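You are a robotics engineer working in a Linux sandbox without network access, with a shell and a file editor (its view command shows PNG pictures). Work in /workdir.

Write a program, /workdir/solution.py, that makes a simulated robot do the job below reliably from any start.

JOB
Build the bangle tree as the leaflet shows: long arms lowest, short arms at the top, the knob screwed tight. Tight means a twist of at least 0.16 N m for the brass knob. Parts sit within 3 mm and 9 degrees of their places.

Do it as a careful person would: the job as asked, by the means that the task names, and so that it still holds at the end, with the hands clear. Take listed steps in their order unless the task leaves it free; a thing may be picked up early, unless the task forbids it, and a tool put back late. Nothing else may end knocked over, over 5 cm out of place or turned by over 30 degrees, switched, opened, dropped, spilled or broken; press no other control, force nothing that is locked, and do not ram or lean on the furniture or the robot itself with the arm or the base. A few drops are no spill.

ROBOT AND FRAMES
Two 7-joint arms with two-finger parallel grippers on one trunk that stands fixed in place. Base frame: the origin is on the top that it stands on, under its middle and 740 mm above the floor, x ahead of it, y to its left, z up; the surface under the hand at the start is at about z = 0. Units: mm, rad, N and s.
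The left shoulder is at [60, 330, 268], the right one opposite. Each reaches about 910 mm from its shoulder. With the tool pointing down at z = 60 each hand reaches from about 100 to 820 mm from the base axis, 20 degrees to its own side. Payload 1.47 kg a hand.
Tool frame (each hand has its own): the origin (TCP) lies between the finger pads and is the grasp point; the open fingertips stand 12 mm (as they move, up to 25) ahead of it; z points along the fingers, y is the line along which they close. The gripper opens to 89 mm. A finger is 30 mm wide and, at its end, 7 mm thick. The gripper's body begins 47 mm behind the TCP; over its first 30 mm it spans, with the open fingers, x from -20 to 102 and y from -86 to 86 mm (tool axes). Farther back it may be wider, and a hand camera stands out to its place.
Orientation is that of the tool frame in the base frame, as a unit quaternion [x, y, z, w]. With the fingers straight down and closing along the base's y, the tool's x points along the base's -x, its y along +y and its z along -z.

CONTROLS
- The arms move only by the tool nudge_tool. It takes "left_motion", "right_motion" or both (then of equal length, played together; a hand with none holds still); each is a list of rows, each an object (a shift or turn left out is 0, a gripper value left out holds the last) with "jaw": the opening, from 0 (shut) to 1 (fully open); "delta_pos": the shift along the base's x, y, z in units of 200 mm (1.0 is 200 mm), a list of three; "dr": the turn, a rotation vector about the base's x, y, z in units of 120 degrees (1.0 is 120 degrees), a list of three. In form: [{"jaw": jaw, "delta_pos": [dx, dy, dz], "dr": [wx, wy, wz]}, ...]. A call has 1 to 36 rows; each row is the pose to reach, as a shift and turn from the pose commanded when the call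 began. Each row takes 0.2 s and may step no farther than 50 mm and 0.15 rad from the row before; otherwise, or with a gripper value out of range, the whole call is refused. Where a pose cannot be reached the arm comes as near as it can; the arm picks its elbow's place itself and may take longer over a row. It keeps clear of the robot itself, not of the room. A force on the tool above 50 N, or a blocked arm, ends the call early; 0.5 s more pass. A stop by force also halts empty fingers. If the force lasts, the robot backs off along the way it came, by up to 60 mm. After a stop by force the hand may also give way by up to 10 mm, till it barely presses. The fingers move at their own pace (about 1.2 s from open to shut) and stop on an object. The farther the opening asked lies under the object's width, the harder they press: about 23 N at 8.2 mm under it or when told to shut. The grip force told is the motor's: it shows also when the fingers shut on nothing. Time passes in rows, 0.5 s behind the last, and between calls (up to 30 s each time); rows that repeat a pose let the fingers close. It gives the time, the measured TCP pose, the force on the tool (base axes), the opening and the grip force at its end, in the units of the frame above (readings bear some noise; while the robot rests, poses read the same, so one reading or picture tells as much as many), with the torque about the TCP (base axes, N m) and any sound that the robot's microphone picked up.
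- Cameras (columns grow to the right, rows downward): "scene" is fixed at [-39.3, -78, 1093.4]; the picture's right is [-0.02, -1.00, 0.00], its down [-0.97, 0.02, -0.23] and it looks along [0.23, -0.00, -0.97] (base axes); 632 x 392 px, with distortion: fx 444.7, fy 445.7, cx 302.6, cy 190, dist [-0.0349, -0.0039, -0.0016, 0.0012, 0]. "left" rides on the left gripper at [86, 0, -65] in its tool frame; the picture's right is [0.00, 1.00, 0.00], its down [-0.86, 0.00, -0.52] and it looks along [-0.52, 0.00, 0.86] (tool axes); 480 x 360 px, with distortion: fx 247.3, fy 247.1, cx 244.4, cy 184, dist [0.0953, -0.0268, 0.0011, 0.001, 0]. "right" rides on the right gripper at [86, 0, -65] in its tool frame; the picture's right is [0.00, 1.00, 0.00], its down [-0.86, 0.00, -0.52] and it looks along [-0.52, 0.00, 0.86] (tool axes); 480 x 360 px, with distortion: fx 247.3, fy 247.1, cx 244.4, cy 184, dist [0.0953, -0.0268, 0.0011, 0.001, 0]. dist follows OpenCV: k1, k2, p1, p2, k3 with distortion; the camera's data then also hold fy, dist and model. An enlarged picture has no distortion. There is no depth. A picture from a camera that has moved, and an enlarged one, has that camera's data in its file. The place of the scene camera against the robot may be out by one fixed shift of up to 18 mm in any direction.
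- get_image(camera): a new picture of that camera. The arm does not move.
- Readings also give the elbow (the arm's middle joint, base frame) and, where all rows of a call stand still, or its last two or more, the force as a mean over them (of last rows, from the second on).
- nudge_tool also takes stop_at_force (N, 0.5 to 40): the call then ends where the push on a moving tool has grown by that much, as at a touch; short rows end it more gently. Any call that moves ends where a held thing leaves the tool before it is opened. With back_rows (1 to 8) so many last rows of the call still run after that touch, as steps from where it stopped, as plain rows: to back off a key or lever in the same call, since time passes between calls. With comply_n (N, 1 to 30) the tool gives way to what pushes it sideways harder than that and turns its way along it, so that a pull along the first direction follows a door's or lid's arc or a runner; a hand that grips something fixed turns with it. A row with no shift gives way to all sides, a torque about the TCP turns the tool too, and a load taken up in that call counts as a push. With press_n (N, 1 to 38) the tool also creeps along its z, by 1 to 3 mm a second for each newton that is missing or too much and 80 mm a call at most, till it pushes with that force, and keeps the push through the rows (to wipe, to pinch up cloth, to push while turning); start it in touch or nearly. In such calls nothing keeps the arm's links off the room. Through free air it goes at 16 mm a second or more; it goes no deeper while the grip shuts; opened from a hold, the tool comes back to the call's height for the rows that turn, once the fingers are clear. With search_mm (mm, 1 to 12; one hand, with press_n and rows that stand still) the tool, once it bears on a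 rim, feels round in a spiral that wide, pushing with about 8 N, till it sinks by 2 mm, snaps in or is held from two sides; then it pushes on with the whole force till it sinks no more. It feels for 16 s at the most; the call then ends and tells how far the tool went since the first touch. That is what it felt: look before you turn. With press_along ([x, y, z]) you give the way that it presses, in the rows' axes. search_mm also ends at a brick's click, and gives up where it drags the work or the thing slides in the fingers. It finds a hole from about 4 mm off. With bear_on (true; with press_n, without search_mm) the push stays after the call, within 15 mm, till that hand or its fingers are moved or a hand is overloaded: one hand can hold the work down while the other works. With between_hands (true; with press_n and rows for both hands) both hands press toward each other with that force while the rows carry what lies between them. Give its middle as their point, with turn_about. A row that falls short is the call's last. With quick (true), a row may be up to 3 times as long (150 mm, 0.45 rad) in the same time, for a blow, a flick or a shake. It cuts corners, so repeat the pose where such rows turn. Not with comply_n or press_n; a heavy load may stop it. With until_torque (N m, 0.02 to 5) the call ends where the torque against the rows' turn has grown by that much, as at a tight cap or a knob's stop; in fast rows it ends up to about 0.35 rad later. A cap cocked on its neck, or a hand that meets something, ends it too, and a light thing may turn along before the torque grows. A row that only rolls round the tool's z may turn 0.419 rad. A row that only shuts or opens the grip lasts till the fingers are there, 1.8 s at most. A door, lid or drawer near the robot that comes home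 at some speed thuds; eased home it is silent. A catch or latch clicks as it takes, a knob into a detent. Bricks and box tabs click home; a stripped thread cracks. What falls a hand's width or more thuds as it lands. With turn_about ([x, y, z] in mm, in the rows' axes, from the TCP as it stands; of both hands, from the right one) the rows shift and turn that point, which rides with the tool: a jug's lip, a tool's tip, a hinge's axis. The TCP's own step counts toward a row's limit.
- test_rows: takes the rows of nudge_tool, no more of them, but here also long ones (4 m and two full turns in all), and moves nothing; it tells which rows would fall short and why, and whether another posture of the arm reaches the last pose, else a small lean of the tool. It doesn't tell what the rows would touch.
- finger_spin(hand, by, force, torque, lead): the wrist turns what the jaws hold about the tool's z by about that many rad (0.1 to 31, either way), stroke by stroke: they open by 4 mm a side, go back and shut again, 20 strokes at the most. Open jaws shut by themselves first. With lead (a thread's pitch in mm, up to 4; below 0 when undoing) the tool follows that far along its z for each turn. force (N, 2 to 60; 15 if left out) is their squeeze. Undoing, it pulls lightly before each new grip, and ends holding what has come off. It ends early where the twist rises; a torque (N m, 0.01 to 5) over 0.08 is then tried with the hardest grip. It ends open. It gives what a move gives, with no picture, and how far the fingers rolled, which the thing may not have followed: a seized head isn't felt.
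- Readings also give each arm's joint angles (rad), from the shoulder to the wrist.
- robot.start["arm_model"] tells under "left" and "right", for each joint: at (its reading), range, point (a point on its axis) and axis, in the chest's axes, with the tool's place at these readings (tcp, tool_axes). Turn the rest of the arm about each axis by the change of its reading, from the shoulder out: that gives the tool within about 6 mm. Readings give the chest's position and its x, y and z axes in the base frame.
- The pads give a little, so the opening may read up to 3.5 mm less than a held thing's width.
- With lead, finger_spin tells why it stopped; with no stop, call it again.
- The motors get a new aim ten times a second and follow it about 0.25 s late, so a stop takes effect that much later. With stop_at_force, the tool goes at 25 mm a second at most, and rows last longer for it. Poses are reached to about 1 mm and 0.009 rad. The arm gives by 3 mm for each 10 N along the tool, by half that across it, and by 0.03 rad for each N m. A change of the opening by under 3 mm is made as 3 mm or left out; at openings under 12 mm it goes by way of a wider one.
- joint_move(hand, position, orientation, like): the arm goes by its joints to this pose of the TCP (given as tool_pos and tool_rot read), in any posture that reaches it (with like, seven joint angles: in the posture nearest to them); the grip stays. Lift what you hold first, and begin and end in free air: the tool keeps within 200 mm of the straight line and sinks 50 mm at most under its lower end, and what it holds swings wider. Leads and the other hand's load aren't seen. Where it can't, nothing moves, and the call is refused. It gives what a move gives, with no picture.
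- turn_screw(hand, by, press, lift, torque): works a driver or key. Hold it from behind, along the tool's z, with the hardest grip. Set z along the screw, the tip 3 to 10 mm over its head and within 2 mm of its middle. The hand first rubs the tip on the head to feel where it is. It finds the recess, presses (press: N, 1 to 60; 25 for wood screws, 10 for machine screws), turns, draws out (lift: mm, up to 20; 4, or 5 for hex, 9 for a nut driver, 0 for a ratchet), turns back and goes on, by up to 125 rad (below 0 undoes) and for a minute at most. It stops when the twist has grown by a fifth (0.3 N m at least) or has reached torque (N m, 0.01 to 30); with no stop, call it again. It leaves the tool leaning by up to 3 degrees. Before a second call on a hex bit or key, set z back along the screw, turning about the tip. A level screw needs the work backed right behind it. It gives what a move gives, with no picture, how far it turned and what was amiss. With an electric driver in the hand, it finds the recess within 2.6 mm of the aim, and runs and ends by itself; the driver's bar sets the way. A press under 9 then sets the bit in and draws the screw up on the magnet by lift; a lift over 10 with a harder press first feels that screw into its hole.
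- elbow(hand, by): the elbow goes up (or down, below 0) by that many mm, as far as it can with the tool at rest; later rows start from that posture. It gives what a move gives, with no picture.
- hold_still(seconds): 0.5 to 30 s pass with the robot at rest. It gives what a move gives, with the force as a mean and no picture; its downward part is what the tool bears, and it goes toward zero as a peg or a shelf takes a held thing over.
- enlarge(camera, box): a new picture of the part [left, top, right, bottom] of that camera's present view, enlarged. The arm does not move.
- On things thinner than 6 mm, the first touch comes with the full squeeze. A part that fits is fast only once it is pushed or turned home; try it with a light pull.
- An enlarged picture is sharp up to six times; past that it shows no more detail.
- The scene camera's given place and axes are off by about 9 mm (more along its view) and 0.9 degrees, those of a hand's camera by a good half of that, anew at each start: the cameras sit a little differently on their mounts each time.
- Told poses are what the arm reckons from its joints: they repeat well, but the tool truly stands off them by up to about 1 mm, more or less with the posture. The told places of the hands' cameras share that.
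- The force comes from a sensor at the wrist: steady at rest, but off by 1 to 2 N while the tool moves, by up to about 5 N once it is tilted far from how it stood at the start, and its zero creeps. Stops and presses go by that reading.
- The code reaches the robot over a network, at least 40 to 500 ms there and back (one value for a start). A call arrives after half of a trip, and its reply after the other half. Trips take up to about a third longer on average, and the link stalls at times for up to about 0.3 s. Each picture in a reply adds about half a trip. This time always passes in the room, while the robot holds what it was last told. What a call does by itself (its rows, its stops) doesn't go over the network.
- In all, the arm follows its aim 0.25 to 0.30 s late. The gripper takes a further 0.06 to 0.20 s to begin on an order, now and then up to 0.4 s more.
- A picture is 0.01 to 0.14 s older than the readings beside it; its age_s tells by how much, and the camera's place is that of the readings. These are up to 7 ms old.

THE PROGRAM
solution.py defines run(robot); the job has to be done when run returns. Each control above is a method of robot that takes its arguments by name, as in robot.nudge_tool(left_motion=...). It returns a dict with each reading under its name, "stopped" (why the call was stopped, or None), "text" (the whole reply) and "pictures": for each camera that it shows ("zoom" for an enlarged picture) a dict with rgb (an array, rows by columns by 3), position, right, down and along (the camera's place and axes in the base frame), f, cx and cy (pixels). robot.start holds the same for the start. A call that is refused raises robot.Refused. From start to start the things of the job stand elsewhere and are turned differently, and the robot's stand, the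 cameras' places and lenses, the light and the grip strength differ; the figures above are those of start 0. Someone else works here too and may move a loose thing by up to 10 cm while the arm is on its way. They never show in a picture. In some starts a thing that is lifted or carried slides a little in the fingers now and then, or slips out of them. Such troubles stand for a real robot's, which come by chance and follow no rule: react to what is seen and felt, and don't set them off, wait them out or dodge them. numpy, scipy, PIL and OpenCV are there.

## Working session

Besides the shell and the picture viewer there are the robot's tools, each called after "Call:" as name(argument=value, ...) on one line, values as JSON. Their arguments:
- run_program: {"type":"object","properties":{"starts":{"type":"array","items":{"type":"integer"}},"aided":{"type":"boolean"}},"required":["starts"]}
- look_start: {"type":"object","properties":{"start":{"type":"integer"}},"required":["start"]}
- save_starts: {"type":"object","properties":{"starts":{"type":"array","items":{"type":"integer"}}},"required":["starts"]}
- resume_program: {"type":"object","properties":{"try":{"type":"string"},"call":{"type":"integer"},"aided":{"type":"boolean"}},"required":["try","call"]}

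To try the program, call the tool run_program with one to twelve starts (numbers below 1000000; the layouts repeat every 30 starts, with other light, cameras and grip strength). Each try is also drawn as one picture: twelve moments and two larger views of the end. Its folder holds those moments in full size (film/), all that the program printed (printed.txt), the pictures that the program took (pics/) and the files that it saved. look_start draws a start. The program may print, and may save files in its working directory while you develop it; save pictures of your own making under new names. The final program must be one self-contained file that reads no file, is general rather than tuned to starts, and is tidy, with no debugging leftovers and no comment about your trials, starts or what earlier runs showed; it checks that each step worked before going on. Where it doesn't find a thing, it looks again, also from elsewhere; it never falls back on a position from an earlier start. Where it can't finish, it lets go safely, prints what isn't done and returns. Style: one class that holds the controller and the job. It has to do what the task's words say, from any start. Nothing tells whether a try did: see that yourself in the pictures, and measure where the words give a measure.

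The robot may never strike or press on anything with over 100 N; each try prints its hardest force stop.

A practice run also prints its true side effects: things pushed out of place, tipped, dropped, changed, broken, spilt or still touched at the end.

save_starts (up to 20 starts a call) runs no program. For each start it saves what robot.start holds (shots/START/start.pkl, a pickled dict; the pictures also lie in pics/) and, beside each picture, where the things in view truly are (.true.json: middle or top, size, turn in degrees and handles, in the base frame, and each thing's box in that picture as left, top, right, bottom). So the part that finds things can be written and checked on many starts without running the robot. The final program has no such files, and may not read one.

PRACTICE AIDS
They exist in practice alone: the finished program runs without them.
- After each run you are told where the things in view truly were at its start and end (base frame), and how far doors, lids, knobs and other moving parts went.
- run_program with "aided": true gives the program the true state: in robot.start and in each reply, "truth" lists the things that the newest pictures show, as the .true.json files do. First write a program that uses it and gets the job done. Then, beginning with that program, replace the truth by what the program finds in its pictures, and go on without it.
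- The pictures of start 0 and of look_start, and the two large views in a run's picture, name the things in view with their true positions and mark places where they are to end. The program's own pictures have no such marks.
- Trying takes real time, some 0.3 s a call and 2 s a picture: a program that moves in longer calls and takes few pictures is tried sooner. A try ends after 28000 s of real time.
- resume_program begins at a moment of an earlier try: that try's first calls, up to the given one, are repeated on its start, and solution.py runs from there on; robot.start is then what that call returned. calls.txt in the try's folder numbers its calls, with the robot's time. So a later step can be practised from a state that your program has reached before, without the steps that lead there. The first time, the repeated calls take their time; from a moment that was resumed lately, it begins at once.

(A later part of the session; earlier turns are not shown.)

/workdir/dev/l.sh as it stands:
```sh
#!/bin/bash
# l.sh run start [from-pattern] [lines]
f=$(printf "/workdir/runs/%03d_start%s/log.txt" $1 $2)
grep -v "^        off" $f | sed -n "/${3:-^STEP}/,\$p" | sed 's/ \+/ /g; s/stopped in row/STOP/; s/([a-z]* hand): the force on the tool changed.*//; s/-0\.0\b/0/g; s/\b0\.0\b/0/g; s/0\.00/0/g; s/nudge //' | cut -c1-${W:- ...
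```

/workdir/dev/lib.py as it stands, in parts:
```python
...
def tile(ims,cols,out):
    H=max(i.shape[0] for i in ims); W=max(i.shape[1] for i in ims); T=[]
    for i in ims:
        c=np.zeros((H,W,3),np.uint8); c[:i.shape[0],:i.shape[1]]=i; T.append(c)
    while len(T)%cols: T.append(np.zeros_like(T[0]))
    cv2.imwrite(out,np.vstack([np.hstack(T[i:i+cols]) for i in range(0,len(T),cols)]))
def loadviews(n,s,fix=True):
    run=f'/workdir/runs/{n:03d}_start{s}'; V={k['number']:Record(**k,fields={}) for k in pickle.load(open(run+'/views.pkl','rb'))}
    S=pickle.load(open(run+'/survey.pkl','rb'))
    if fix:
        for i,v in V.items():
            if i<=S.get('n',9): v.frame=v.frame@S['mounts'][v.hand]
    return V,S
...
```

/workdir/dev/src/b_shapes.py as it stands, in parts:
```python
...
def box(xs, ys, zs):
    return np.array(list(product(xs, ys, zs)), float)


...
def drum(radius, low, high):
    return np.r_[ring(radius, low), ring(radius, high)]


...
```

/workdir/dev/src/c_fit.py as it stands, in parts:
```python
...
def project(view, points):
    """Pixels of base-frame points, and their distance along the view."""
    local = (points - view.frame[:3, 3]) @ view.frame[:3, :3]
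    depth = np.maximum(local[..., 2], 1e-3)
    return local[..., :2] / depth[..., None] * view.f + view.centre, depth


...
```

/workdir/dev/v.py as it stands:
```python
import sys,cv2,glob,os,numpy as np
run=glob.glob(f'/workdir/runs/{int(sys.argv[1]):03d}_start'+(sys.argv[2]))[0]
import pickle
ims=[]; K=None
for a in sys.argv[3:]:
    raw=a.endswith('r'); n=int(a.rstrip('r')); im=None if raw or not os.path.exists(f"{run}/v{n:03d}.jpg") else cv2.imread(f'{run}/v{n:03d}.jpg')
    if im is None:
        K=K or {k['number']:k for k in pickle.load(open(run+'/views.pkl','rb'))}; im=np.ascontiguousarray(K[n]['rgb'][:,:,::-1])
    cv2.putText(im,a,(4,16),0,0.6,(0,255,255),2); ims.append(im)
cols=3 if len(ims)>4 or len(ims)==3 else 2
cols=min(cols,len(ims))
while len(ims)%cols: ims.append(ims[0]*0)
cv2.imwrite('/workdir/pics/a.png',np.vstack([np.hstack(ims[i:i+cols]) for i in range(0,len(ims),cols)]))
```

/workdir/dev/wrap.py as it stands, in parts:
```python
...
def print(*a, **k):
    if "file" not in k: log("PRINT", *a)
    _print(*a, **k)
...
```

```bash
cd /workdir && for s in 16 18 19 2 29 3; do echo "== $s"; grep -B3 -E "^PRINT.*(fall short|fell short|blocked|met something|missed|tree isn)" runs/027_start$s/log.txt | grep -v "^--" | sed 's/ \+/ /g; s/F \[[^]]*\]//; s/hand would fall short: row [0-9, ]*//; s/the arm would meet the robot.s body/BODY/; s/of the arm reaches the last pose//' | awk '/^PRINT/{print p2; print p1; print $0} {p2=p1; p1=$0}' | cut -c1-185; done
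```

```text
== 16
 t193.3 r nudge 1 [280.8 -438.6 29.1|2.2 40.0 -180.0]  o 0.0 j3 0.8 j7 0.1 e 532 
 t195.6 r nudge 1 [280.7 -438.7 29.4|2.4 40.1 -179.8]  o 66.3 j3 0.8 j7 0.0 e 532 
PRINT Setback: the fingers missed the pale hub
 fit [117] ['short arm'] share 0.83 n 5 (0.00 0.00 -0.11|-0.00 0.08 -0.00) [409.8 -90.8 207.8|-6.0 0.1 -0.2]
 not in reach l 5 [422.7 -202.8 239.6|-6.2 24.1 180.0] left (row 3: the arm is stretched; short by 13.0 mm and 0.0 rad; no clear posture reaches the last pose from here; it does with th
PRINT Setback: the left hand would fall short
== 18
 t635.6 r nudge 5 [338.8 -342.7 130.6|66.1 -29.7 179.8]  o 7.9 j3 1.8 j7 -0.7 e 242 
 not in reach r 4 [289.2 -319.5 131.0|65.6 -29.8 180.0] right (row 3: BODY; short by 17.0 mm and 0.0 rad; another posture )
PRINT Setback: the right hand would fall short
 t709.6 r nudge 5 [338.5 -341.4 131.8|65.6 -29.8 179.9]  o 7.9 j3 1.8 j7 -0.7 e 276 
 not in reach r 4 [289.3 -319.3 131.8|65.6 -30.0 180.0] right (row 3: BODY; short by 7.0 mm and 0.0 rad; another posture )
PRINT Setback: the right hand would fall short
 t793.2 r nudge 5 [339.0 -341.3 132.4|65.7 -30.1 179.8]  o 7.9 j3 1.8 j7 -0.7 e 299 
 not in reach r 4 [289.3 -319.2 132.0|65.6 -30.1 180.0] right (row 3: BODY; short by 8.0 mm and 0.0 rad; another posture )
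PRINT Setback: the right hand would fall short
 t958.8 r nudge 17 [376.2 -284.4 238.5|-8.1 32.2 179.8]  o 46.8 j3 2.4 j7 3.0 e 498 
 not in reach r 4 [383.8 -229.8 238.4|-7.9 32.1 180.0] right (row 2: joint 6, 7 at its end (1 is at the shoulder); short by 10.0 mm and 0.0 rad; another posture )
PRINT Setback: the right hand would fall short
 fit [115] ['medium arm'] share 0.83 n 110 (0.04 0.64 -0.59|-0.00 -0.06 -0.00) [296.9 -249.8 154.0|-161.0 -0.1 0.0]
 not in reach l 5 [326.7 -354.6 180.7|19.1 0.1 180.0] left (row 4: the arm is stretched; short by 19.0 mm and 0.0 rad; no clear posture reaches the last pose from here; it does with the
PRINT Setback: the left hand would fall short
 fit [175] ['knob'] share 0.77 n 101 (0.03 -0.04 0.10|-0.01 -0.01 -0.00) [372.0 -338.9 210.7|66.5 0.1 -0.2]
 fit [174, 175] ['pale hub'] share 0.14 n 72 (-0.19 -0.24 -0.12|0.01 0.01 0.19) [364.8 -283.7 163.9|-21.5 0.0 0.0]
PRINT Setback: the tree isn't where it was
 fit [182] ['knob'] share 0.81 n 90 (0.00 0.03 -0.06|-0.01 -0.01 -0.00) [388.9 -327.9 209.1|68.2 0.4 -0.2]
 fit [181, 182] ['pale hub'] share 0.16 n 76 (-0.02 -0.53 -0.55|0.00 0.02 -0.36) [367.5 -276.9 163.5|-20.6 0.0 0.0]
PRINT Setback: the tree isn't where it was
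== 19
 t388.2 r nudge 1 [421.8 -515.4 42.4|-135.0 39.9 -180.0]  o 31.6 j3 0.8 j7 0.8 e 536 
 not in reach r 36 [358.5 -316.9 251.0|88.0 39.9 -180.0] right (row 30: BODY; short by 2.0 mm and 1.745 rad; another posture )
PRINT Setback: the right hand would fall short
== 2
 t165.4 r nudge 1 [144.2 -15.5 57.4|45.2 14.8 -180.0]  o 61.6 j3 1.1 j7 0.4 e 560 
 t168.9 r nudge 14 [211.7 -221.9 88.3|31.2 21.6 179.5]  o 61.6 j3 0.6 j7 -0.2 e 544 
PRINT Setback: the right hand didn't get there: it fell short
== 29
 t260.2 r nudge 3 [352.5 -39.3 63.8|4.7 -15.0 -180.0]  o 31.6 j3 1.7 j7 0.0 e 479 
 t262.8 r nudge 8 [352.6 -39.3 28.8|4.7 -15.0 179.9]  o 31.6 j3 1.9 j7 -0.0 e 472 stopped in row 8 (right hand): the force on the tool changed by as much as was asked
PRINT Setback: the fingers met something at the long arm on its left side
 t661.2 l nudge 1 [401.5 -64.8 36.3|-57.6 11.9 -180.0]  o 7.1 j3 -1.8 j7 0.5 e 355 
 not in reach l 6 [400.6 -77.7 50.1|-57.6 12.1 -179.5] left (row 6: joint 1 at its end (1 is at the shoulder); short by 5.0 mm and 0.0 rad; another posture )
PRINT Setback: the left hand would fall short
== 3
 t344.0 r nudge 3 [200.9 -646.4 67.1|-117.7 12.0 -179.9]  o 7.2 j3 -1.6 j7 0.3 e 539 
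 t348.9 r nudge 15 [223.6 -684.2 54.6|-117.7 -60.8 -179.7]  o 7.2 j3 -1.1 j7 1.1 e 298 the right forearm leant on something, up to 34 N|stops so far: 1|stopped in row 14 (right hand): t
PRINT Setback: the right hand didn't get there: stopped in row 14 (right hand): the arm was blocked (forearm on something outside); the commanded pose is now the measured one
 t478.6 r nudge 3 [220.4 -682.4 67.2|-178.7 12.3 -180.0]  o 7.2 j3 -2.5 j7 1.6 e 561 stops so far: 1
 not in reach r 36 [251.3 -763.6 47.7|46.0 -65.7 180.0] right (row 28: joint 3, 7 at its end (1 is at the shoulder); short by 3.0 mm and 1.082 rad; another posture )
PRINT Setback: the right hand would fall short
```

```bash
cd /workdir && W=125 dev/l.sh 27 1 "^STEP 11" 30 | cut -c1-125; python3 dev/v.py 27 1 83 86r 87r 88 93 96r
```

```text
STEP 11 medium arm t 837.0 call 585
 plan medium arm left move cost 8.8 take [43.9 100.7 34.6|-81.9 14.2 161.4] give [379.9 161.5 36.0|12.8 15.0 180.0]
 t849.7 l 1 [334.2 -37.5 252.5|-60.0 -18.0 -179.8] F [0.2 0.1 0.2] o 22.0 j3 2.2 j7 0.3 e 542 
 t853.8 l 14 [44.3 100.5 89.3|-81.9 14.1 161.7] F [0.2 0.1 0. ] o 22.0 j3 2.2 j7 0.2 e 524 
 fit [83] ['medium arm'] share 0.41 n 113 (0.39 -0.60 0.51|-0.05 0 1.65) [42.3 96.3 0.5|-71.5 0 -0.1]
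PRINT Setback: the medium arm isn't where it was
 t859.5 l 11 [43.3 101.3 270.1|-81.9 14.3 161.3] F [ 0.3 0.2 -0.2] o 22.0 j3 2.5 j7 0.4 e 487 
 t860.7 l 1 [43.4 101.2 270.0|-81.9 14.3 161.3] F [ 0.1 0.2 -0.2] o 14.1 j3 2.5 j7 0.4 e 487 
 t865.1 l 13 [332.7 -7.4 239.3|-79.9 -30.9 180.0] F [-0.1 0.3 0.1] o 14.1 j3 2.0 j7 0 e 475 
 fit [84] ['foot'] share 0.83 n 131 (0.10 -0.26 -0.54|-0.10 -0.08 -2.47) [338.7 -45.7 -0.5|-4.1 -0.1 -0.1]
 t869.7 l 3 [331.8 -6.4 259.8|-79.9 -30.8 -180.0] F [ 0.1 0.1 -0.2] o 14.1 j3 2.1 j7 0 e 472 
 fit [85, 86] [] share 0.70 n 1095 (-0.03 -0.25 -0.10|-0.03 -0.03 0.34) [338.6 -45.1 -0.1|-1.8 0 0]
 t884.0 l 23 [74.6 75.4 239.8|140.0 -31.4 -179.9] F [0. 0.1 0. ] o 14.1 j3 2.0 j7 -1.6 e 369 
STEP 11 medium arm t 885.4 call 611
 not in reach l 8 [385.9 161.7 36.9|13.0 30.0 180.0] left hand would fall short: row 6, 7, 8 (row 6: joint 2, 7 at its end (1
 not in reach l 7 [305.9 141.7 36.9|13.0 30.0 180.0] left hand would fall short: row 5, 6, 7 (row 5: joint 2, 7 at its end (1
 not in reach l 8 [383.0 165.3 36.9|58.0 30.0 180.0] left hand would fall short: row 6, 7, 8 (row 6: joint 2, 7 at its end (1
 not in reach l 8 [362.5 156.3 36.9|13.0 30.0 180.0] left hand would fall short: row 6, 7, 8 (row 6: joint 2, 7 at its end (1
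 not in reach l 7 [282.5 136.3 36.9|13.0 30.0 180.0] left hand would fall short: row 6, 7 (row 6: joint 2, 7 at its end (1 is
 not in reach l 8 [385.3 157.0 36.9|-32.0 30.0 180.0] left hand would fall short: row 7, 8 (row 7: the arm would meet the rob
 not in reach l 7 [303.0 145.3 36.9|58.0 30.0 180.0] left hand would fall short: row 5, 6, 7 (row 5: joint 2, 7 at its end (1
 not in reach l 7 [299.9 141.5 36.0|13.0 15.0 180.0] left hand would fall short: row 5, 6, 7 (row 5: joint 2, 7 at its end (1
 not in reach l 8 [370.2 145.0 36.9|58.0 30.0 180.0] left hand would fall short: row 6, 7, 8 (row 6: joint 2, 7 at its end (1
 not in reach l 8 [378.9 161.0 36.0|58.0 15.0 180.0] left hand would fall short: row 6, 7, 8 (row 6: joint 2, 7 at its end (1
 not in reach l 8 [365.0 169.8 36.9|-32.0 30.0 180.0] left hand would fall short: row 7, 8 (row 7: the arm would meet the rob
 plan medium arm left move cost 10.7 take [41.7 101.1 34.6|-81.8 14.2 161.4] give [201.1 59.0 36.0|-122.0 15.0 -180.0]
 t915.1 l 1 [74.1 75.2 239.4|140.1 -31.2 180.0] F [ 0.3 0. -0.2] o 22.0 j3 2.0 j7 -1.6 e 369 
 t921.9 l 27 [41.9 100.9 88.8|-81.8 14.2 161.3] F [0.2 0.4 0.2] o 22.0 j3 2.1 j7 0.3 e 503 
 fit [88] ['medium arm'] share 0.28 n 80 (0.29 -0.22 -0.88|-0 -0 -0.08) [33.2 106.1 -0.9|106.9 0 0]
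PRINT Setback: the medium arm isn't where it was
```

View /workdir/pics/a.png

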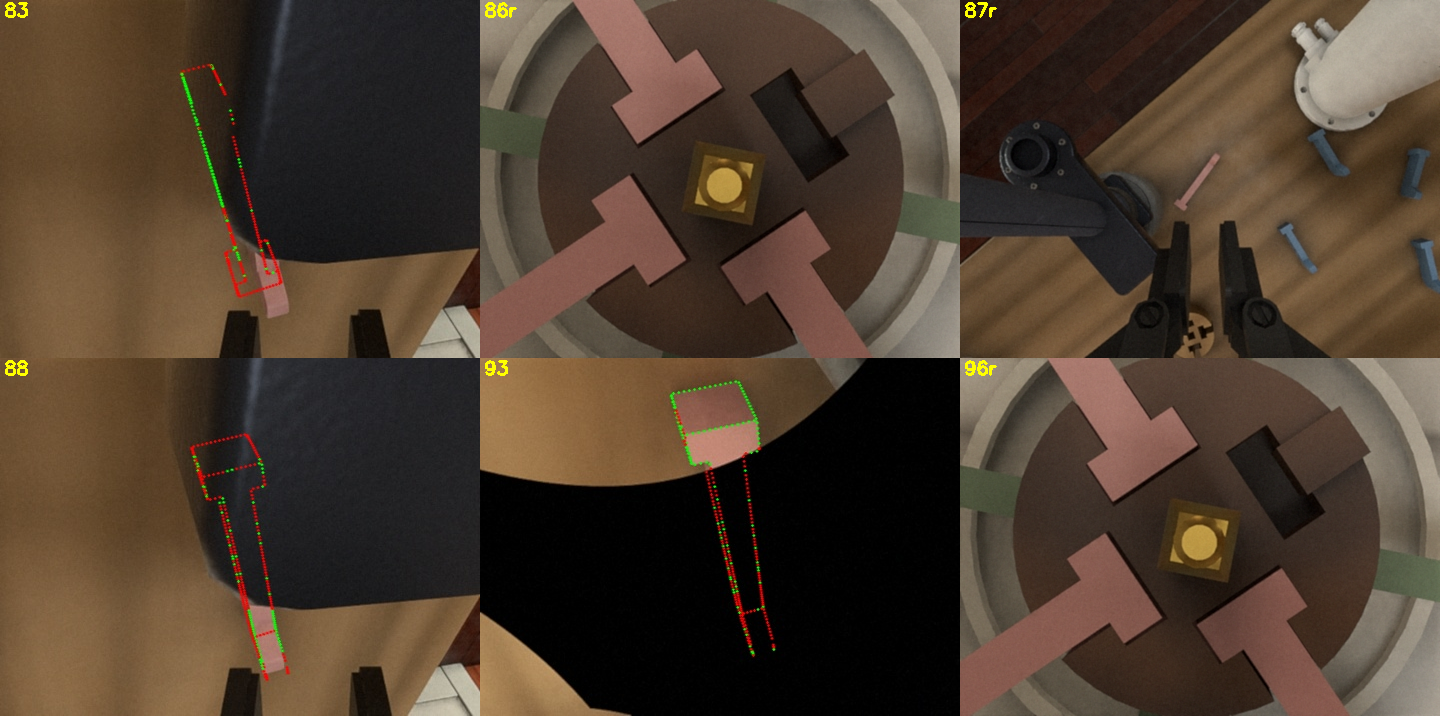

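```bash
cd /workdir && cat > /tmp/t.py <<'E'
exec(open('/workdir/dev/lib.py').read())
V,S=loadviews(27,1)
out=[]
for n,v in V.items():
    p,d=project(v,np.array([[20,0,100.]])); 
    if d[0]>60 and (p>40).all() and (p<(440,320)).all(): out.append((n,v.frame[:3,3].round().tolist(),round(v.f)))
print(out)
E
python3 /tmp/t.py
```

```text
[(3, [389.0, 71.0, 400.0], 256), (4, [401.0, -77.0, 400.0], 256), (6, [218.0, -70.0, 481.0], 256), (11, [391.0, -196.0, 401.0], 256), (12, [444.0, -66.0, 401.0], 256), (14, [248.0, 8.0, 480.0], 256), (54, [421.0, 58.0, 253.0], 390), (55, [473.0, -39.0, 254.0], 388), (56, [477.0, 0.0, 282.0], 269), (81, [413.0, -174.0, 299.0], 286), (87, [42.0, 102.0, 346.0], 256), (92, [40.0, 103.0, 345.0], 256), (97, [35.0, 121.0, 346.0], 256), (101, [144.0, -40.0, 310.0], 256)]
```

```bash
cd /workdir && cat > /tmp/t.py <<'E'
exec(open('/workdir/dev/lib.py').read())
V,S=loadviews(27,1)
ims=[]
for n in (4,6,55,87,97,101):
    v=V[n]; im=cv2.convertScaleAbs(np.ascontiguousarray(v.rgb[:,:,::-1]),alpha=1.8,beta=10)
    for z in range(0,401,50):
        p,d=project(v,np.array([[0,0,z*1.0]]))
        if d[0]>20: cv2.circle(im,tuple(int(x) for x in p[0]),2,(0,255,255),-1); cv2.putText(im,str(z),tuple(int(x) for x in p[0]+3),0,0.35,(0,255,255),1)
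    cv2.putText(im,str(n),(4,16),0,0.6,(0,255,0),2); ims.append(im)
tile(ims,3,'/workdir/pics/a.png')
E
python3 /tmp/t.py
```

```text
(no output)
```

View /workdir/pics/a.png

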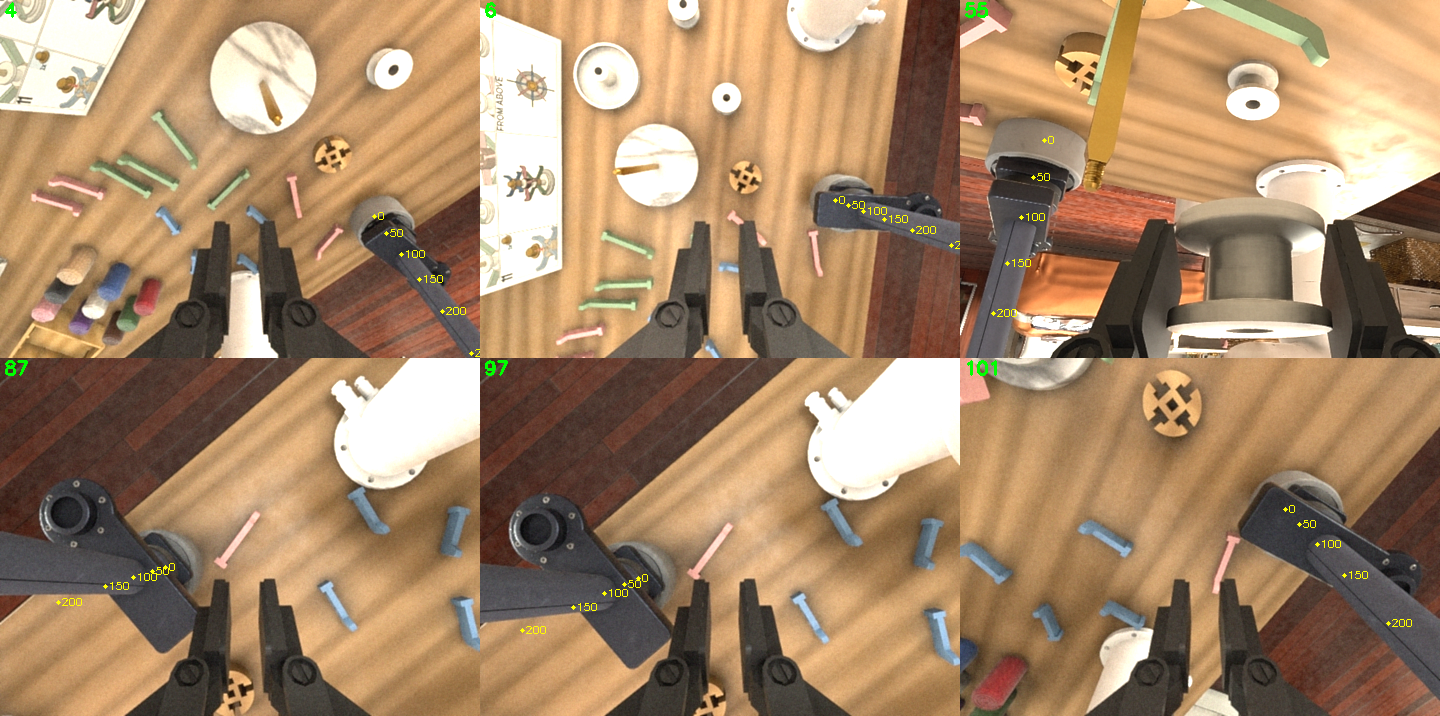

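```bash
cd /workdir && cat > /tmp/t.py <<'E'
exec(open('/workdir/dev/lib.py').read())
V,S=loadviews(27,1)
def tri(obs):
    A=np.zeros((3,3)); b=np.zeros(3)
    for n,p in obs:
        v=V[n]; d=v.frame[:3,:3]@np.r_[(np.array(p)-v.centre)/v.f,1]; d/=norm(d); M=np.eye(3)-np.outer(d,d); A+=M; b+=M@v.frame[:3,3]
    return np.linalg.solve(A,b)
print(tri([(87,(197,262)),(101,(280,170)),(6,(335,225))]), tri([(87,(163,295)),(101,(315,126)),(6,(338,190))]))
B=[box((-130,66),(-32,32),(55,108)),drum(48,0,45),drum(26,100,400),drum(42,80,135)+(-110,0,0)]
ims=[]
for n in (4,6,55,87,54,101):
    v=V[n]; im=cv2.resize(cv2.convertScaleAbs(np.ascontiguousarray(v.rgb[:,:,::-1]),alpha=1.8,beta=10),None,fx=2,fy=2)
    for c in B:
        p,d=project(v,c); cv2.polylines(im,[cv2.convexHull((p*2).clip(-3000,3000).astype(np.int32))],True,(0,255,255),1)
    p=project(v,np.array([[0,0,90.]]))[0][0]*2; x,y=int(np.clip(p[0]-200,0,560)),int(np.clip(p[1]-160,0,400)); ims.append(im[y:y+320,x:x+400])
tile(ims,3,'/workdir/pics/a.png')
E
python3 /tmp/t.py
```

```text
[ 71.67  22.04 101.89] [ 71.47 -26.73 100.3 ]
```

View /workdir/pics/a.png

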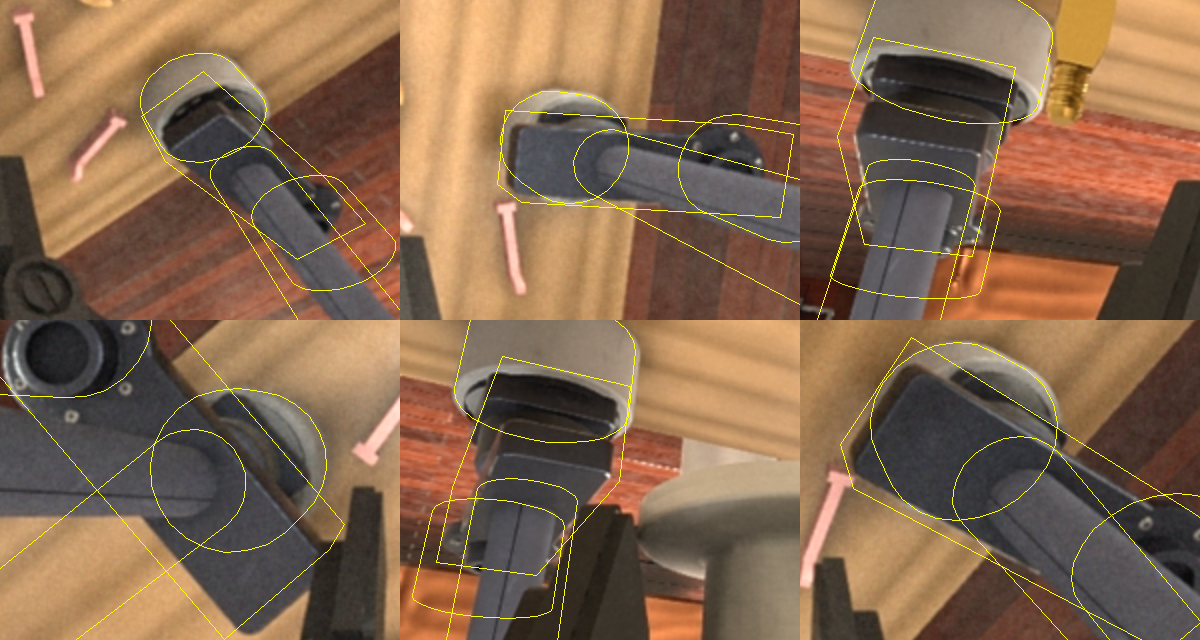

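```bash
cd /workdir && wc -l dev/src/*.py && cat dev/src/a_*.py dev/src/b_*.py dev/src/c_*.py
```

```text
   60 dev/src/a_geometry.py
  101 dev/src/b_shapes.py
  141 dev/src/c_fit.py
  201 dev/src/d_find.py
   82 dev/src/e_paths.py
  150 dev/src/f_room.py
  885 dev/src/g_job.py
 1620 total
"""Builds the bangle tree: dish, three hubs with four arms each, two spools and the knob.

Poses are 4 x 4 matrices in the base frame (mm). Parts are found by colour, then measured by
laying edge models of them over enlarged pictures from the hand cameras.
"""
from contextlib import suppress
from functools import lru_cache
from itertools import product
from types import SimpleNamespace as Record

import cv2
import numpy as np
from numpy.linalg import inv, norm
from scipy.optimize import least_squares
from scipy.spatial import ConvexHull
from scipy.spatial.transform import Rotation

UP = np.array([0.0, 0.0, 1.0])


# ------------------------------------------------------------------ poses

def pose(place=(0, 0, 0), yaw=0.0, pitch=0.0, roll=0.0):
    """A pose from a place and turns in degrees about z, then the new y, then the new x."""
    result = np.eye(4)
    result[:3, :3] = Rotation.from_euler("ZYX", [yaw, pitch, roll], degrees=True).as_matrix()
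    result[:3, 3] = place
    return result


def from_vector(vector):
    """A pose from a shift and a rotation vector."""
    result = np.eye(4)
    result[:3, :3] = cv2.Rodrigues(np.array(vector[3:], float))[0]
    result[:3, 3] = vector[:3]
    return result


def to_vector(frame):
    return np.r_[frame[:3, 3], Rotation.from_matrix(frame[:3, :3]).as_rotvec()]


def carry(frame, points):
    return np.asarray(points, float) @ frame[:3, :3].T + frame[:3, 3]


def shifted(frame, shift):
    result = frame.copy()
    result[:3, 3] += shift
    return result


def heading(vector):
    return np.degrees(np.arctan2(vector[1], vector[0]))


def wrap(angle, period=360.0):
    return (angle + period / 2) % period - period / 2


# ------------------------------------------------------------------ shapes

def box(xs, ys, zs):
    return np.array(list(product(xs, ys, zs)), float)


def ring(radius, z, count=24, start=0.0, end=360.0):
    angles = np.radians(np.linspace(start, end, count + 1))
    return np.c_[radius * np.cos(angles), radius * np.sin(angles), np.full(count + 1, float(z))]


def drum(radius, low, high):
    return np.r_[ring(radius, low), ring(radius, high)]


def square(half, z):
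    return np.array([[half, half, z], [-half, half, z], [-half, -half, z], [half, -half, z], [half, half, z]])


def faces(corners):
    """The planes (outward normal, offset) that bound the convex body with these corners."""
    return np.unique(ConvexHull(corners).equations.round(6), axis=0)


def shape(lines, bodies, tubes=(), spacing=1.25):
    """An edge model: polylines, convex bodies that hide them, and tubes (radius, low, high) for outlines."""
    points, tangents = [], []
    for line in lines:
        line = np.array(line, float)
        for a, b in zip(line[:-1], line[1:]):
            count = max(1, round(norm(b - a) / spacing))
            points += [a + (b - a) * (i + 0.5) / count for i in range(count)]
            tangents += [(b - a) / norm(b - a)] * count
    return Record(points=np.array(points), tangents=np.array(tangents), tubes=tubes, spacing=spacing,
                  pieces=bodies, bodies=[faces(body) for body in bodies], corners=np.vstack(bodies))


def arm_shape(length, rest, head=7.25, half=8.0, bar=4.0, top=17.9, foot=1.8, knee=15.35, hook_x=8.7, hook_z=27.9,
              tip_x=-0.1, tip_z=26.0, toe_x=2.65, toe_z=4.7):
    """An arm along x with its head at the low end and its hook up, then brought into the pose `rest`."""
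    a, b, e = -length / 2, -length / 2 + head, length / 2
    lines = [[(a, -half, top), (a, half, top)], [(a, -half, foot), (a, half, foot)],
             [(e - knee, -bar, top), (e - knee, bar, top)], [(e - toe_x, -bar, toe_z), (e - toe_x, bar, toe_z)]]
    for side in (-1, 1):
        w, n = side * half, side * bar
        lines += [[(a, w, z), (b, w, z), (b, n, z), (e - knee, n, z)] for z in (foot, top)]
        lines += [[(x, w, foot), (x, w, top)] for x in (a, b)]
        lines += [[(e - knee, n, top), (e - hook_x, n, hook_z)], [(e - hook_x + 2, n, 28.5), (e - 2, n, 28.5)],
                  [(e - tip_x, n, tip_z), (e - toe_x, n, toe_z), (e - knee, n, foot)]]
    hook = [(e - x, y, z) for y in (-bar, bar) for x, z in
            ((knee, foot), (knee, top), (hook_x, hook_z), (2, 28.5), (tip_x, tip_z), (toe_x, toe_z))]
    bodies = [box((a, b), (-half, half), (foot, top)), box((a, e - knee), (-bar, bar), (foot, top)), hook]
    return shape([carry(rest, line) for line in lines], [carry(rest, body) for body in bodies])


def hub_shape(hole_turn, rim=29.0, top=22.0, hole=4.8, inner=11.1, outer=18.9, half=8.3, neck=4.3, floor=4.0):
    """A hub with T-slots along x and y and a square hole."""
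    lip, gap = np.sqrt(rim ** 2 - neck ** 2), np.degrees(np.arcsin(neck / rim))
    side = [(lip, neck, top), (outer, neck, top), (outer, half, top), (inner, half, top)]
    slot = side + [(x, -y, z) for x, y, z in side[::-1]]
    slot += [(lip, -neck, floor), (lip, neck, floor), (lip, neck, top)]
    lines = [carry(pose(yaw=hole_turn), square(hole, top)), ring(rim, 0, 96)]
    for turn in range(0, 360, 90):
        lines += [carry(pose(yaw=turn), slot), ring(rim, top, 30, turn + gap, turn + 90 - gap)]
    return shape(lines, [drum(rim - 0.35, 0, top)], [(rim, 0, top)])


def spool_shape(rim=24.0, top=32.0, flange=4.5, waist=13.1, hole=7.0):
    lines = [ring(rim, z, 96) for z in (0, flange, top - flange, top)] + [ring(hole, top, 48)]
    tubes = [(rim, 0, flange), (rim, top - flange, top), (waist, flange, top - flange)]
    return shape(lines, [drum(*tube) for tube in tubes], tubes)


def dish_shape(rim=56.0, inside=51.8, edge=13.0, boss=15.8, top=40.0, hole=7.0, low=0.2, brim=39.5):
    lines = [ring(rim, low, 128), ring(rim, edge, 128), ring(inside, edge, 128), ring(boss, brim, 64), ring(hole, top, 48)]
    tubes = [(rim, low, edge), (boss, edge, brim)]
    return shape(lines, [drum(*tube) for tube in tubes], tubes, spacing=2.0)


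def knob_shape(rim=23.0, flange=3.9, body=14.55, shoulder=19.8, crown=11.0, top=27.0):
    lines = [ring(rim, 0, 96), ring(rim, flange, 96), ring(body, flange, 64), ring(body, shoulder, 64)]
    tubes = [(rim, 0, flange), (body, flange, shoulder)]
    return shape(lines, [drum(*tubes[0]), np.r_[drum(*tubes[1]), ring(crown, top)]], tubes)


def post_shape(low=16.0, half=4.45, shoulder=181.9, stud=3.0, stud_low=186.0, stud_high=194.5, tip=2.07, top=196.0):
    """The square post with its threaded stud, from the height `low` up."""
    lines = [[corner, corner + UP * (shoulder - low)] for corner in square(half, low)[:4]]
    lines += [square(half, shoulder), ring(tip, top, 12)]
    bodies = [np.r_[square(half, low), square(half, shoulder), square(stud, stud_low - 1)], drum(stud, shoulder, stud_high)]
    return shape(lines, bodies, [(stud, stud_low, stud_high)])


def foot_shape(rim=74.68, top=15.7, low=3.1, **post):
    post = post_shape(**post)
    disc = shape([ring(rim, top, 160), ring(rim, low, 160)], [drum(rim, low, top)], spacing=3.0)
    return Record(points=np.r_[disc.points, post.points], tangents=np.r_[disc.tangents, post.tangents],
                  tubes=post.tubes, spacing=post.spacing, bodies=disc.bodies + post.bodies, pieces=disc.pieces + post.pieces,
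                  corners=np.r_[disc.corners, post.corners])


# ------------------------------------------------------------------ measuring in pictures

def project(view, points):
    """Pixels of base-frame points, and their distance along the view."""
    local = (points - view.frame[:3, 3]) @ view.frame[:3, :3]
    depth = np.maximum(local[..., 2], 1e-3)
    return local[..., :2] / depth[..., None] * view.f + view.centre, depth


def on_plane(view, pixels, height):
    """Where the rays through these pixels meet the level plane at that height."""
    flat = (np.asarray(pixels, float) - view.centre) / view.f
    rays = np.concatenate([flat, np.ones_like(flat[..., :1])], -1) @ view.frame[:3, :3].T
    eye = view.frame[:3, 3]
    return eye + rays * ((height - eye[2]) / np.minimum(rays[..., 2:], -1e-3))


def lookup(image, pixels):
    pixels = pixels.astype(np.float32)
    return cv2.remap(image, pixels[..., 0], pixels[..., 1], cv2.INTER_LINEAR, borderMode=cv2.BORDER_CONSTANT)


def edge_field(view, blur):
    """Per pixel the colour gradient in doubled-angle form, and its square; with the level of mere grain."""
    if blur not in view.fields:
        smooth = cv2.GaussianBlur(np.log(view.rgb.astype(np.float32) + 12), (0, 0), blur)
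        gx, gy = (cv2.Sobel(smooth, -1, dx, 1 - dx, ksize=1) * blur / 2 for dx in (1, 0))
        xx, yy, xy = (gx * gx).sum(2), (gy * gy).sum(2), (gx * gy).sum(2)
        grain = min(5 * np.percentile(xx + yy, 40), 4e-4) + 4e-5
        view.fields[blur] = np.dstack([xx - yy, 2 * xy, xx + yy]), grain
    return view.fields[blur]


def hidden(points, eye, bodies, margin):
    """Which points have one of the convex bodies, grown by margin, between them and the eye."""
    result = np.zeros(len(points), bool)
    for planes in bodies:
        outside = points @ planes[:, :3].T + planes[:, 3] - margin
        rate = (eye - points) @ planes[:, :3].T
        crossing = -outside / np.where(np.abs(rate) < 1e-9, 1e-9, rate)
        enter = np.where(rate < -1e-9, crossing, 0).max(1)
        leave = np.where(rate >= -1e-9, crossing, 1).min(1)
        result |= np.maximum(enter, 0) < np.minimum(leave, 1)
    return result


def visible_edges(view, model, frame, blockers=(), whole=False):
    """The model's edge points that the view shows (base frame), and their normals in the picture."""
    eye = carry(inv(frame), view.frame[:3, 3])
    points, tangents = [model.points], [model.tangents]
    for radius, low, high in model.tubes:
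        if norm(eye[:2]) > radius + 1:
            heights = np.arange(low + model.spacing / 2, high, model.spacing)
            for side in (-1, 1):
                angle = np.arctan2(eye[1], eye[0]) + side * np.arccos(radius / norm(eye[:2]))
                points.append(radius * np.array([np.cos(angle), np.sin(angle), 0]) + heights[:, None] * UP)
                tangents.append(np.tile(UP, (len(heights), 1)))
    points, tangents = np.vstack(points), np.vstack(tangents)
    grazing = eye - 0.1 * norm(eye) * UP
    keep = ~hidden(points, eye, model.bodies, -0.15) & ~hidden(points, grazing, model.bodies, -0.15)
    points, tangents = carry(frame, points[keep]), tangents[keep] @ frame[:3, :3].T
    pixels, depth = project(view, points)
    along = project(view, points + 0.1 * tangents)[0] - pixels
    length = norm(along, axis=1)
    keep = (length * depth > 0.035 * view.f) & (depth > 20)
    if not whole:
        keep &= ((pixels > 3) & (pixels < np.array(view.rgb.shape[1::-1]) - 4)).all(1)
        for bodies, place in [*view.blockers, *blockers]:
            back = inv(place)
            keep[keep] = ~hidden(carry(back, points[keep]), carry(back, view.frame[:3, 3]), bodies, 0.6)
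    return points[keep], along[keep, ::-1] * (1, -1) / length[keep, None]


def doubled(normals):
    return np.c_[normals[:, 0] ** 2 - normals[:, 1] ** 2, 2 * normals[:, 0] * normals[:, 1]]


def search(view, model, frames, reach, blockers=()):
    """The best of these poses, each also shifted along the table by up to `reach`, and its score."""
    pixel = max(project(view, frames[0][:3, 3])[1], 60) / view.f
    step = max(pixel, reach / 12)
    field, grain = edge_field(view, max(0.8, round(0.7 * step / pixel)))
    field = field[..., :2] / (field[..., 2:] + 2 * grain)
    ticks = np.arange(-int(reach / step), int(reach / step) + 1) * step
    shifts = np.array(list(product(ticks, ticks, [0.0])))
    best = (frames[0], -1.0)
    for frame in frames:
        points, normals = visible_edges(view, model, frame, blockers)
        if len(points) > 10:
            every = len(points) // 150 + 1
            seen = lookup(field, project(view, points[::every] + shifts[:, None])[0])
            scores = np.einsum("spc,pc->s", seen, doubled(normals[::every])) / (seen.shape[1] + 5)
            if scores.max() > best[1]:
                best = (shifted(frame, shifts[scores.argmax()]), scores.max())
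    return best


def edge_offsets(view, points, normals, width):
    """For each point the offset in pixels to the likeliest edge along its normal, and a weight for it."""
    field, grain = edge_field(view, 0.8)
    ticks = np.arange(-np.ceil(2.5 * width) - 1, np.ceil(2.5 * width) + 1.5, 0.5)
    seen = lookup(field, project(view, points)[0][:, None] + ticks[:, None] * normals[:, None])
    across = np.einsum("psc,pc->ps", seen[..., :2], doubled(normals))
    across = cv2.GaussianBlur(np.sqrt(np.maximum(across, 0)), (5, 1), 1.0)
    before, here, after = across[:, :-2], across[:, 1:-1], across[:, 2:]
    is_edge = (here > before) & (here >= after) & (here ** 2 > 0.5 * seen[:, 1:-1, 2])
    offsets = ticks[1:-1] + 0.25 * (after - before) / np.maximum(2 * here - before - after, 1e-9)
    weights = np.where(is_edge, here ** 2 / (here ** 2 + grain) * np.exp(-0.5 * (offsets / width) ** 2), 0)
    pick = np.arange(len(points)), (weights * here ** 0.3).argmax(1)
    return np.where(weights[pick] > 0, offsets[pick], 0), weights[pick]


def fit(views, model, frame, spread, blockers=(), width=1.5):
    """Lays the model's edges on those of the pictures, from up to about `width` mm off.

    `spread` gives the standard deviations (mm, rad; the model's axes) about the given pose. The result
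    holds the pose, the number of edge points in sight and of those found, their ratio and the information matrix.
    """
    prior = frame
    stiffness = np.diag(1 / np.array(spread, float) ** 2)
    for width in np.geomspace(width, 0.1, 9):
        information, pull, found = np.zeros((6, 6)), np.zeros(6), []
        for view in views:
            points, normals = visible_edges(view, model, frame, blockers)
            if len(points) < 6:
                continue
            pixels, depth = project(view, points)
            pixel = depth.mean() / view.f
            offsets, weights = edge_offsets(view, points, normals, max(width / pixel, 0.9))
            sight = np.c_[normals, -((pixels - view.centre) * normals).sum(1) / view.f] * (view.f / depth[:, None])
            sight = sight @ view.frame[:3, :3].T @ frame[:3, :3]
            slopes = np.c_[sight, np.cross(carry(inv(frame), points), sight)]
            scale = 0.15 / max(0.3, 0.07 / pixel, 0.3 * width / pixel) ** 2
            information += scale * (slopes.T * weights) @ slopes
            pull += scale * slopes.T @ (weights * offsets)
            found += list((weights > 0.2) & (np.abs(offsets) < max(1.0, 0.2 / pixel)))
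        error = to_vector(inv(prior) @ frame)
        frame = frame @ from_vector(np.linalg.solve(information + stiffness, pull - stiffness @ error))
    return Record(frame=frame, sighted=len(found), count=sum(found), share=sum(found) / max(len(found), 1), information=information)
```

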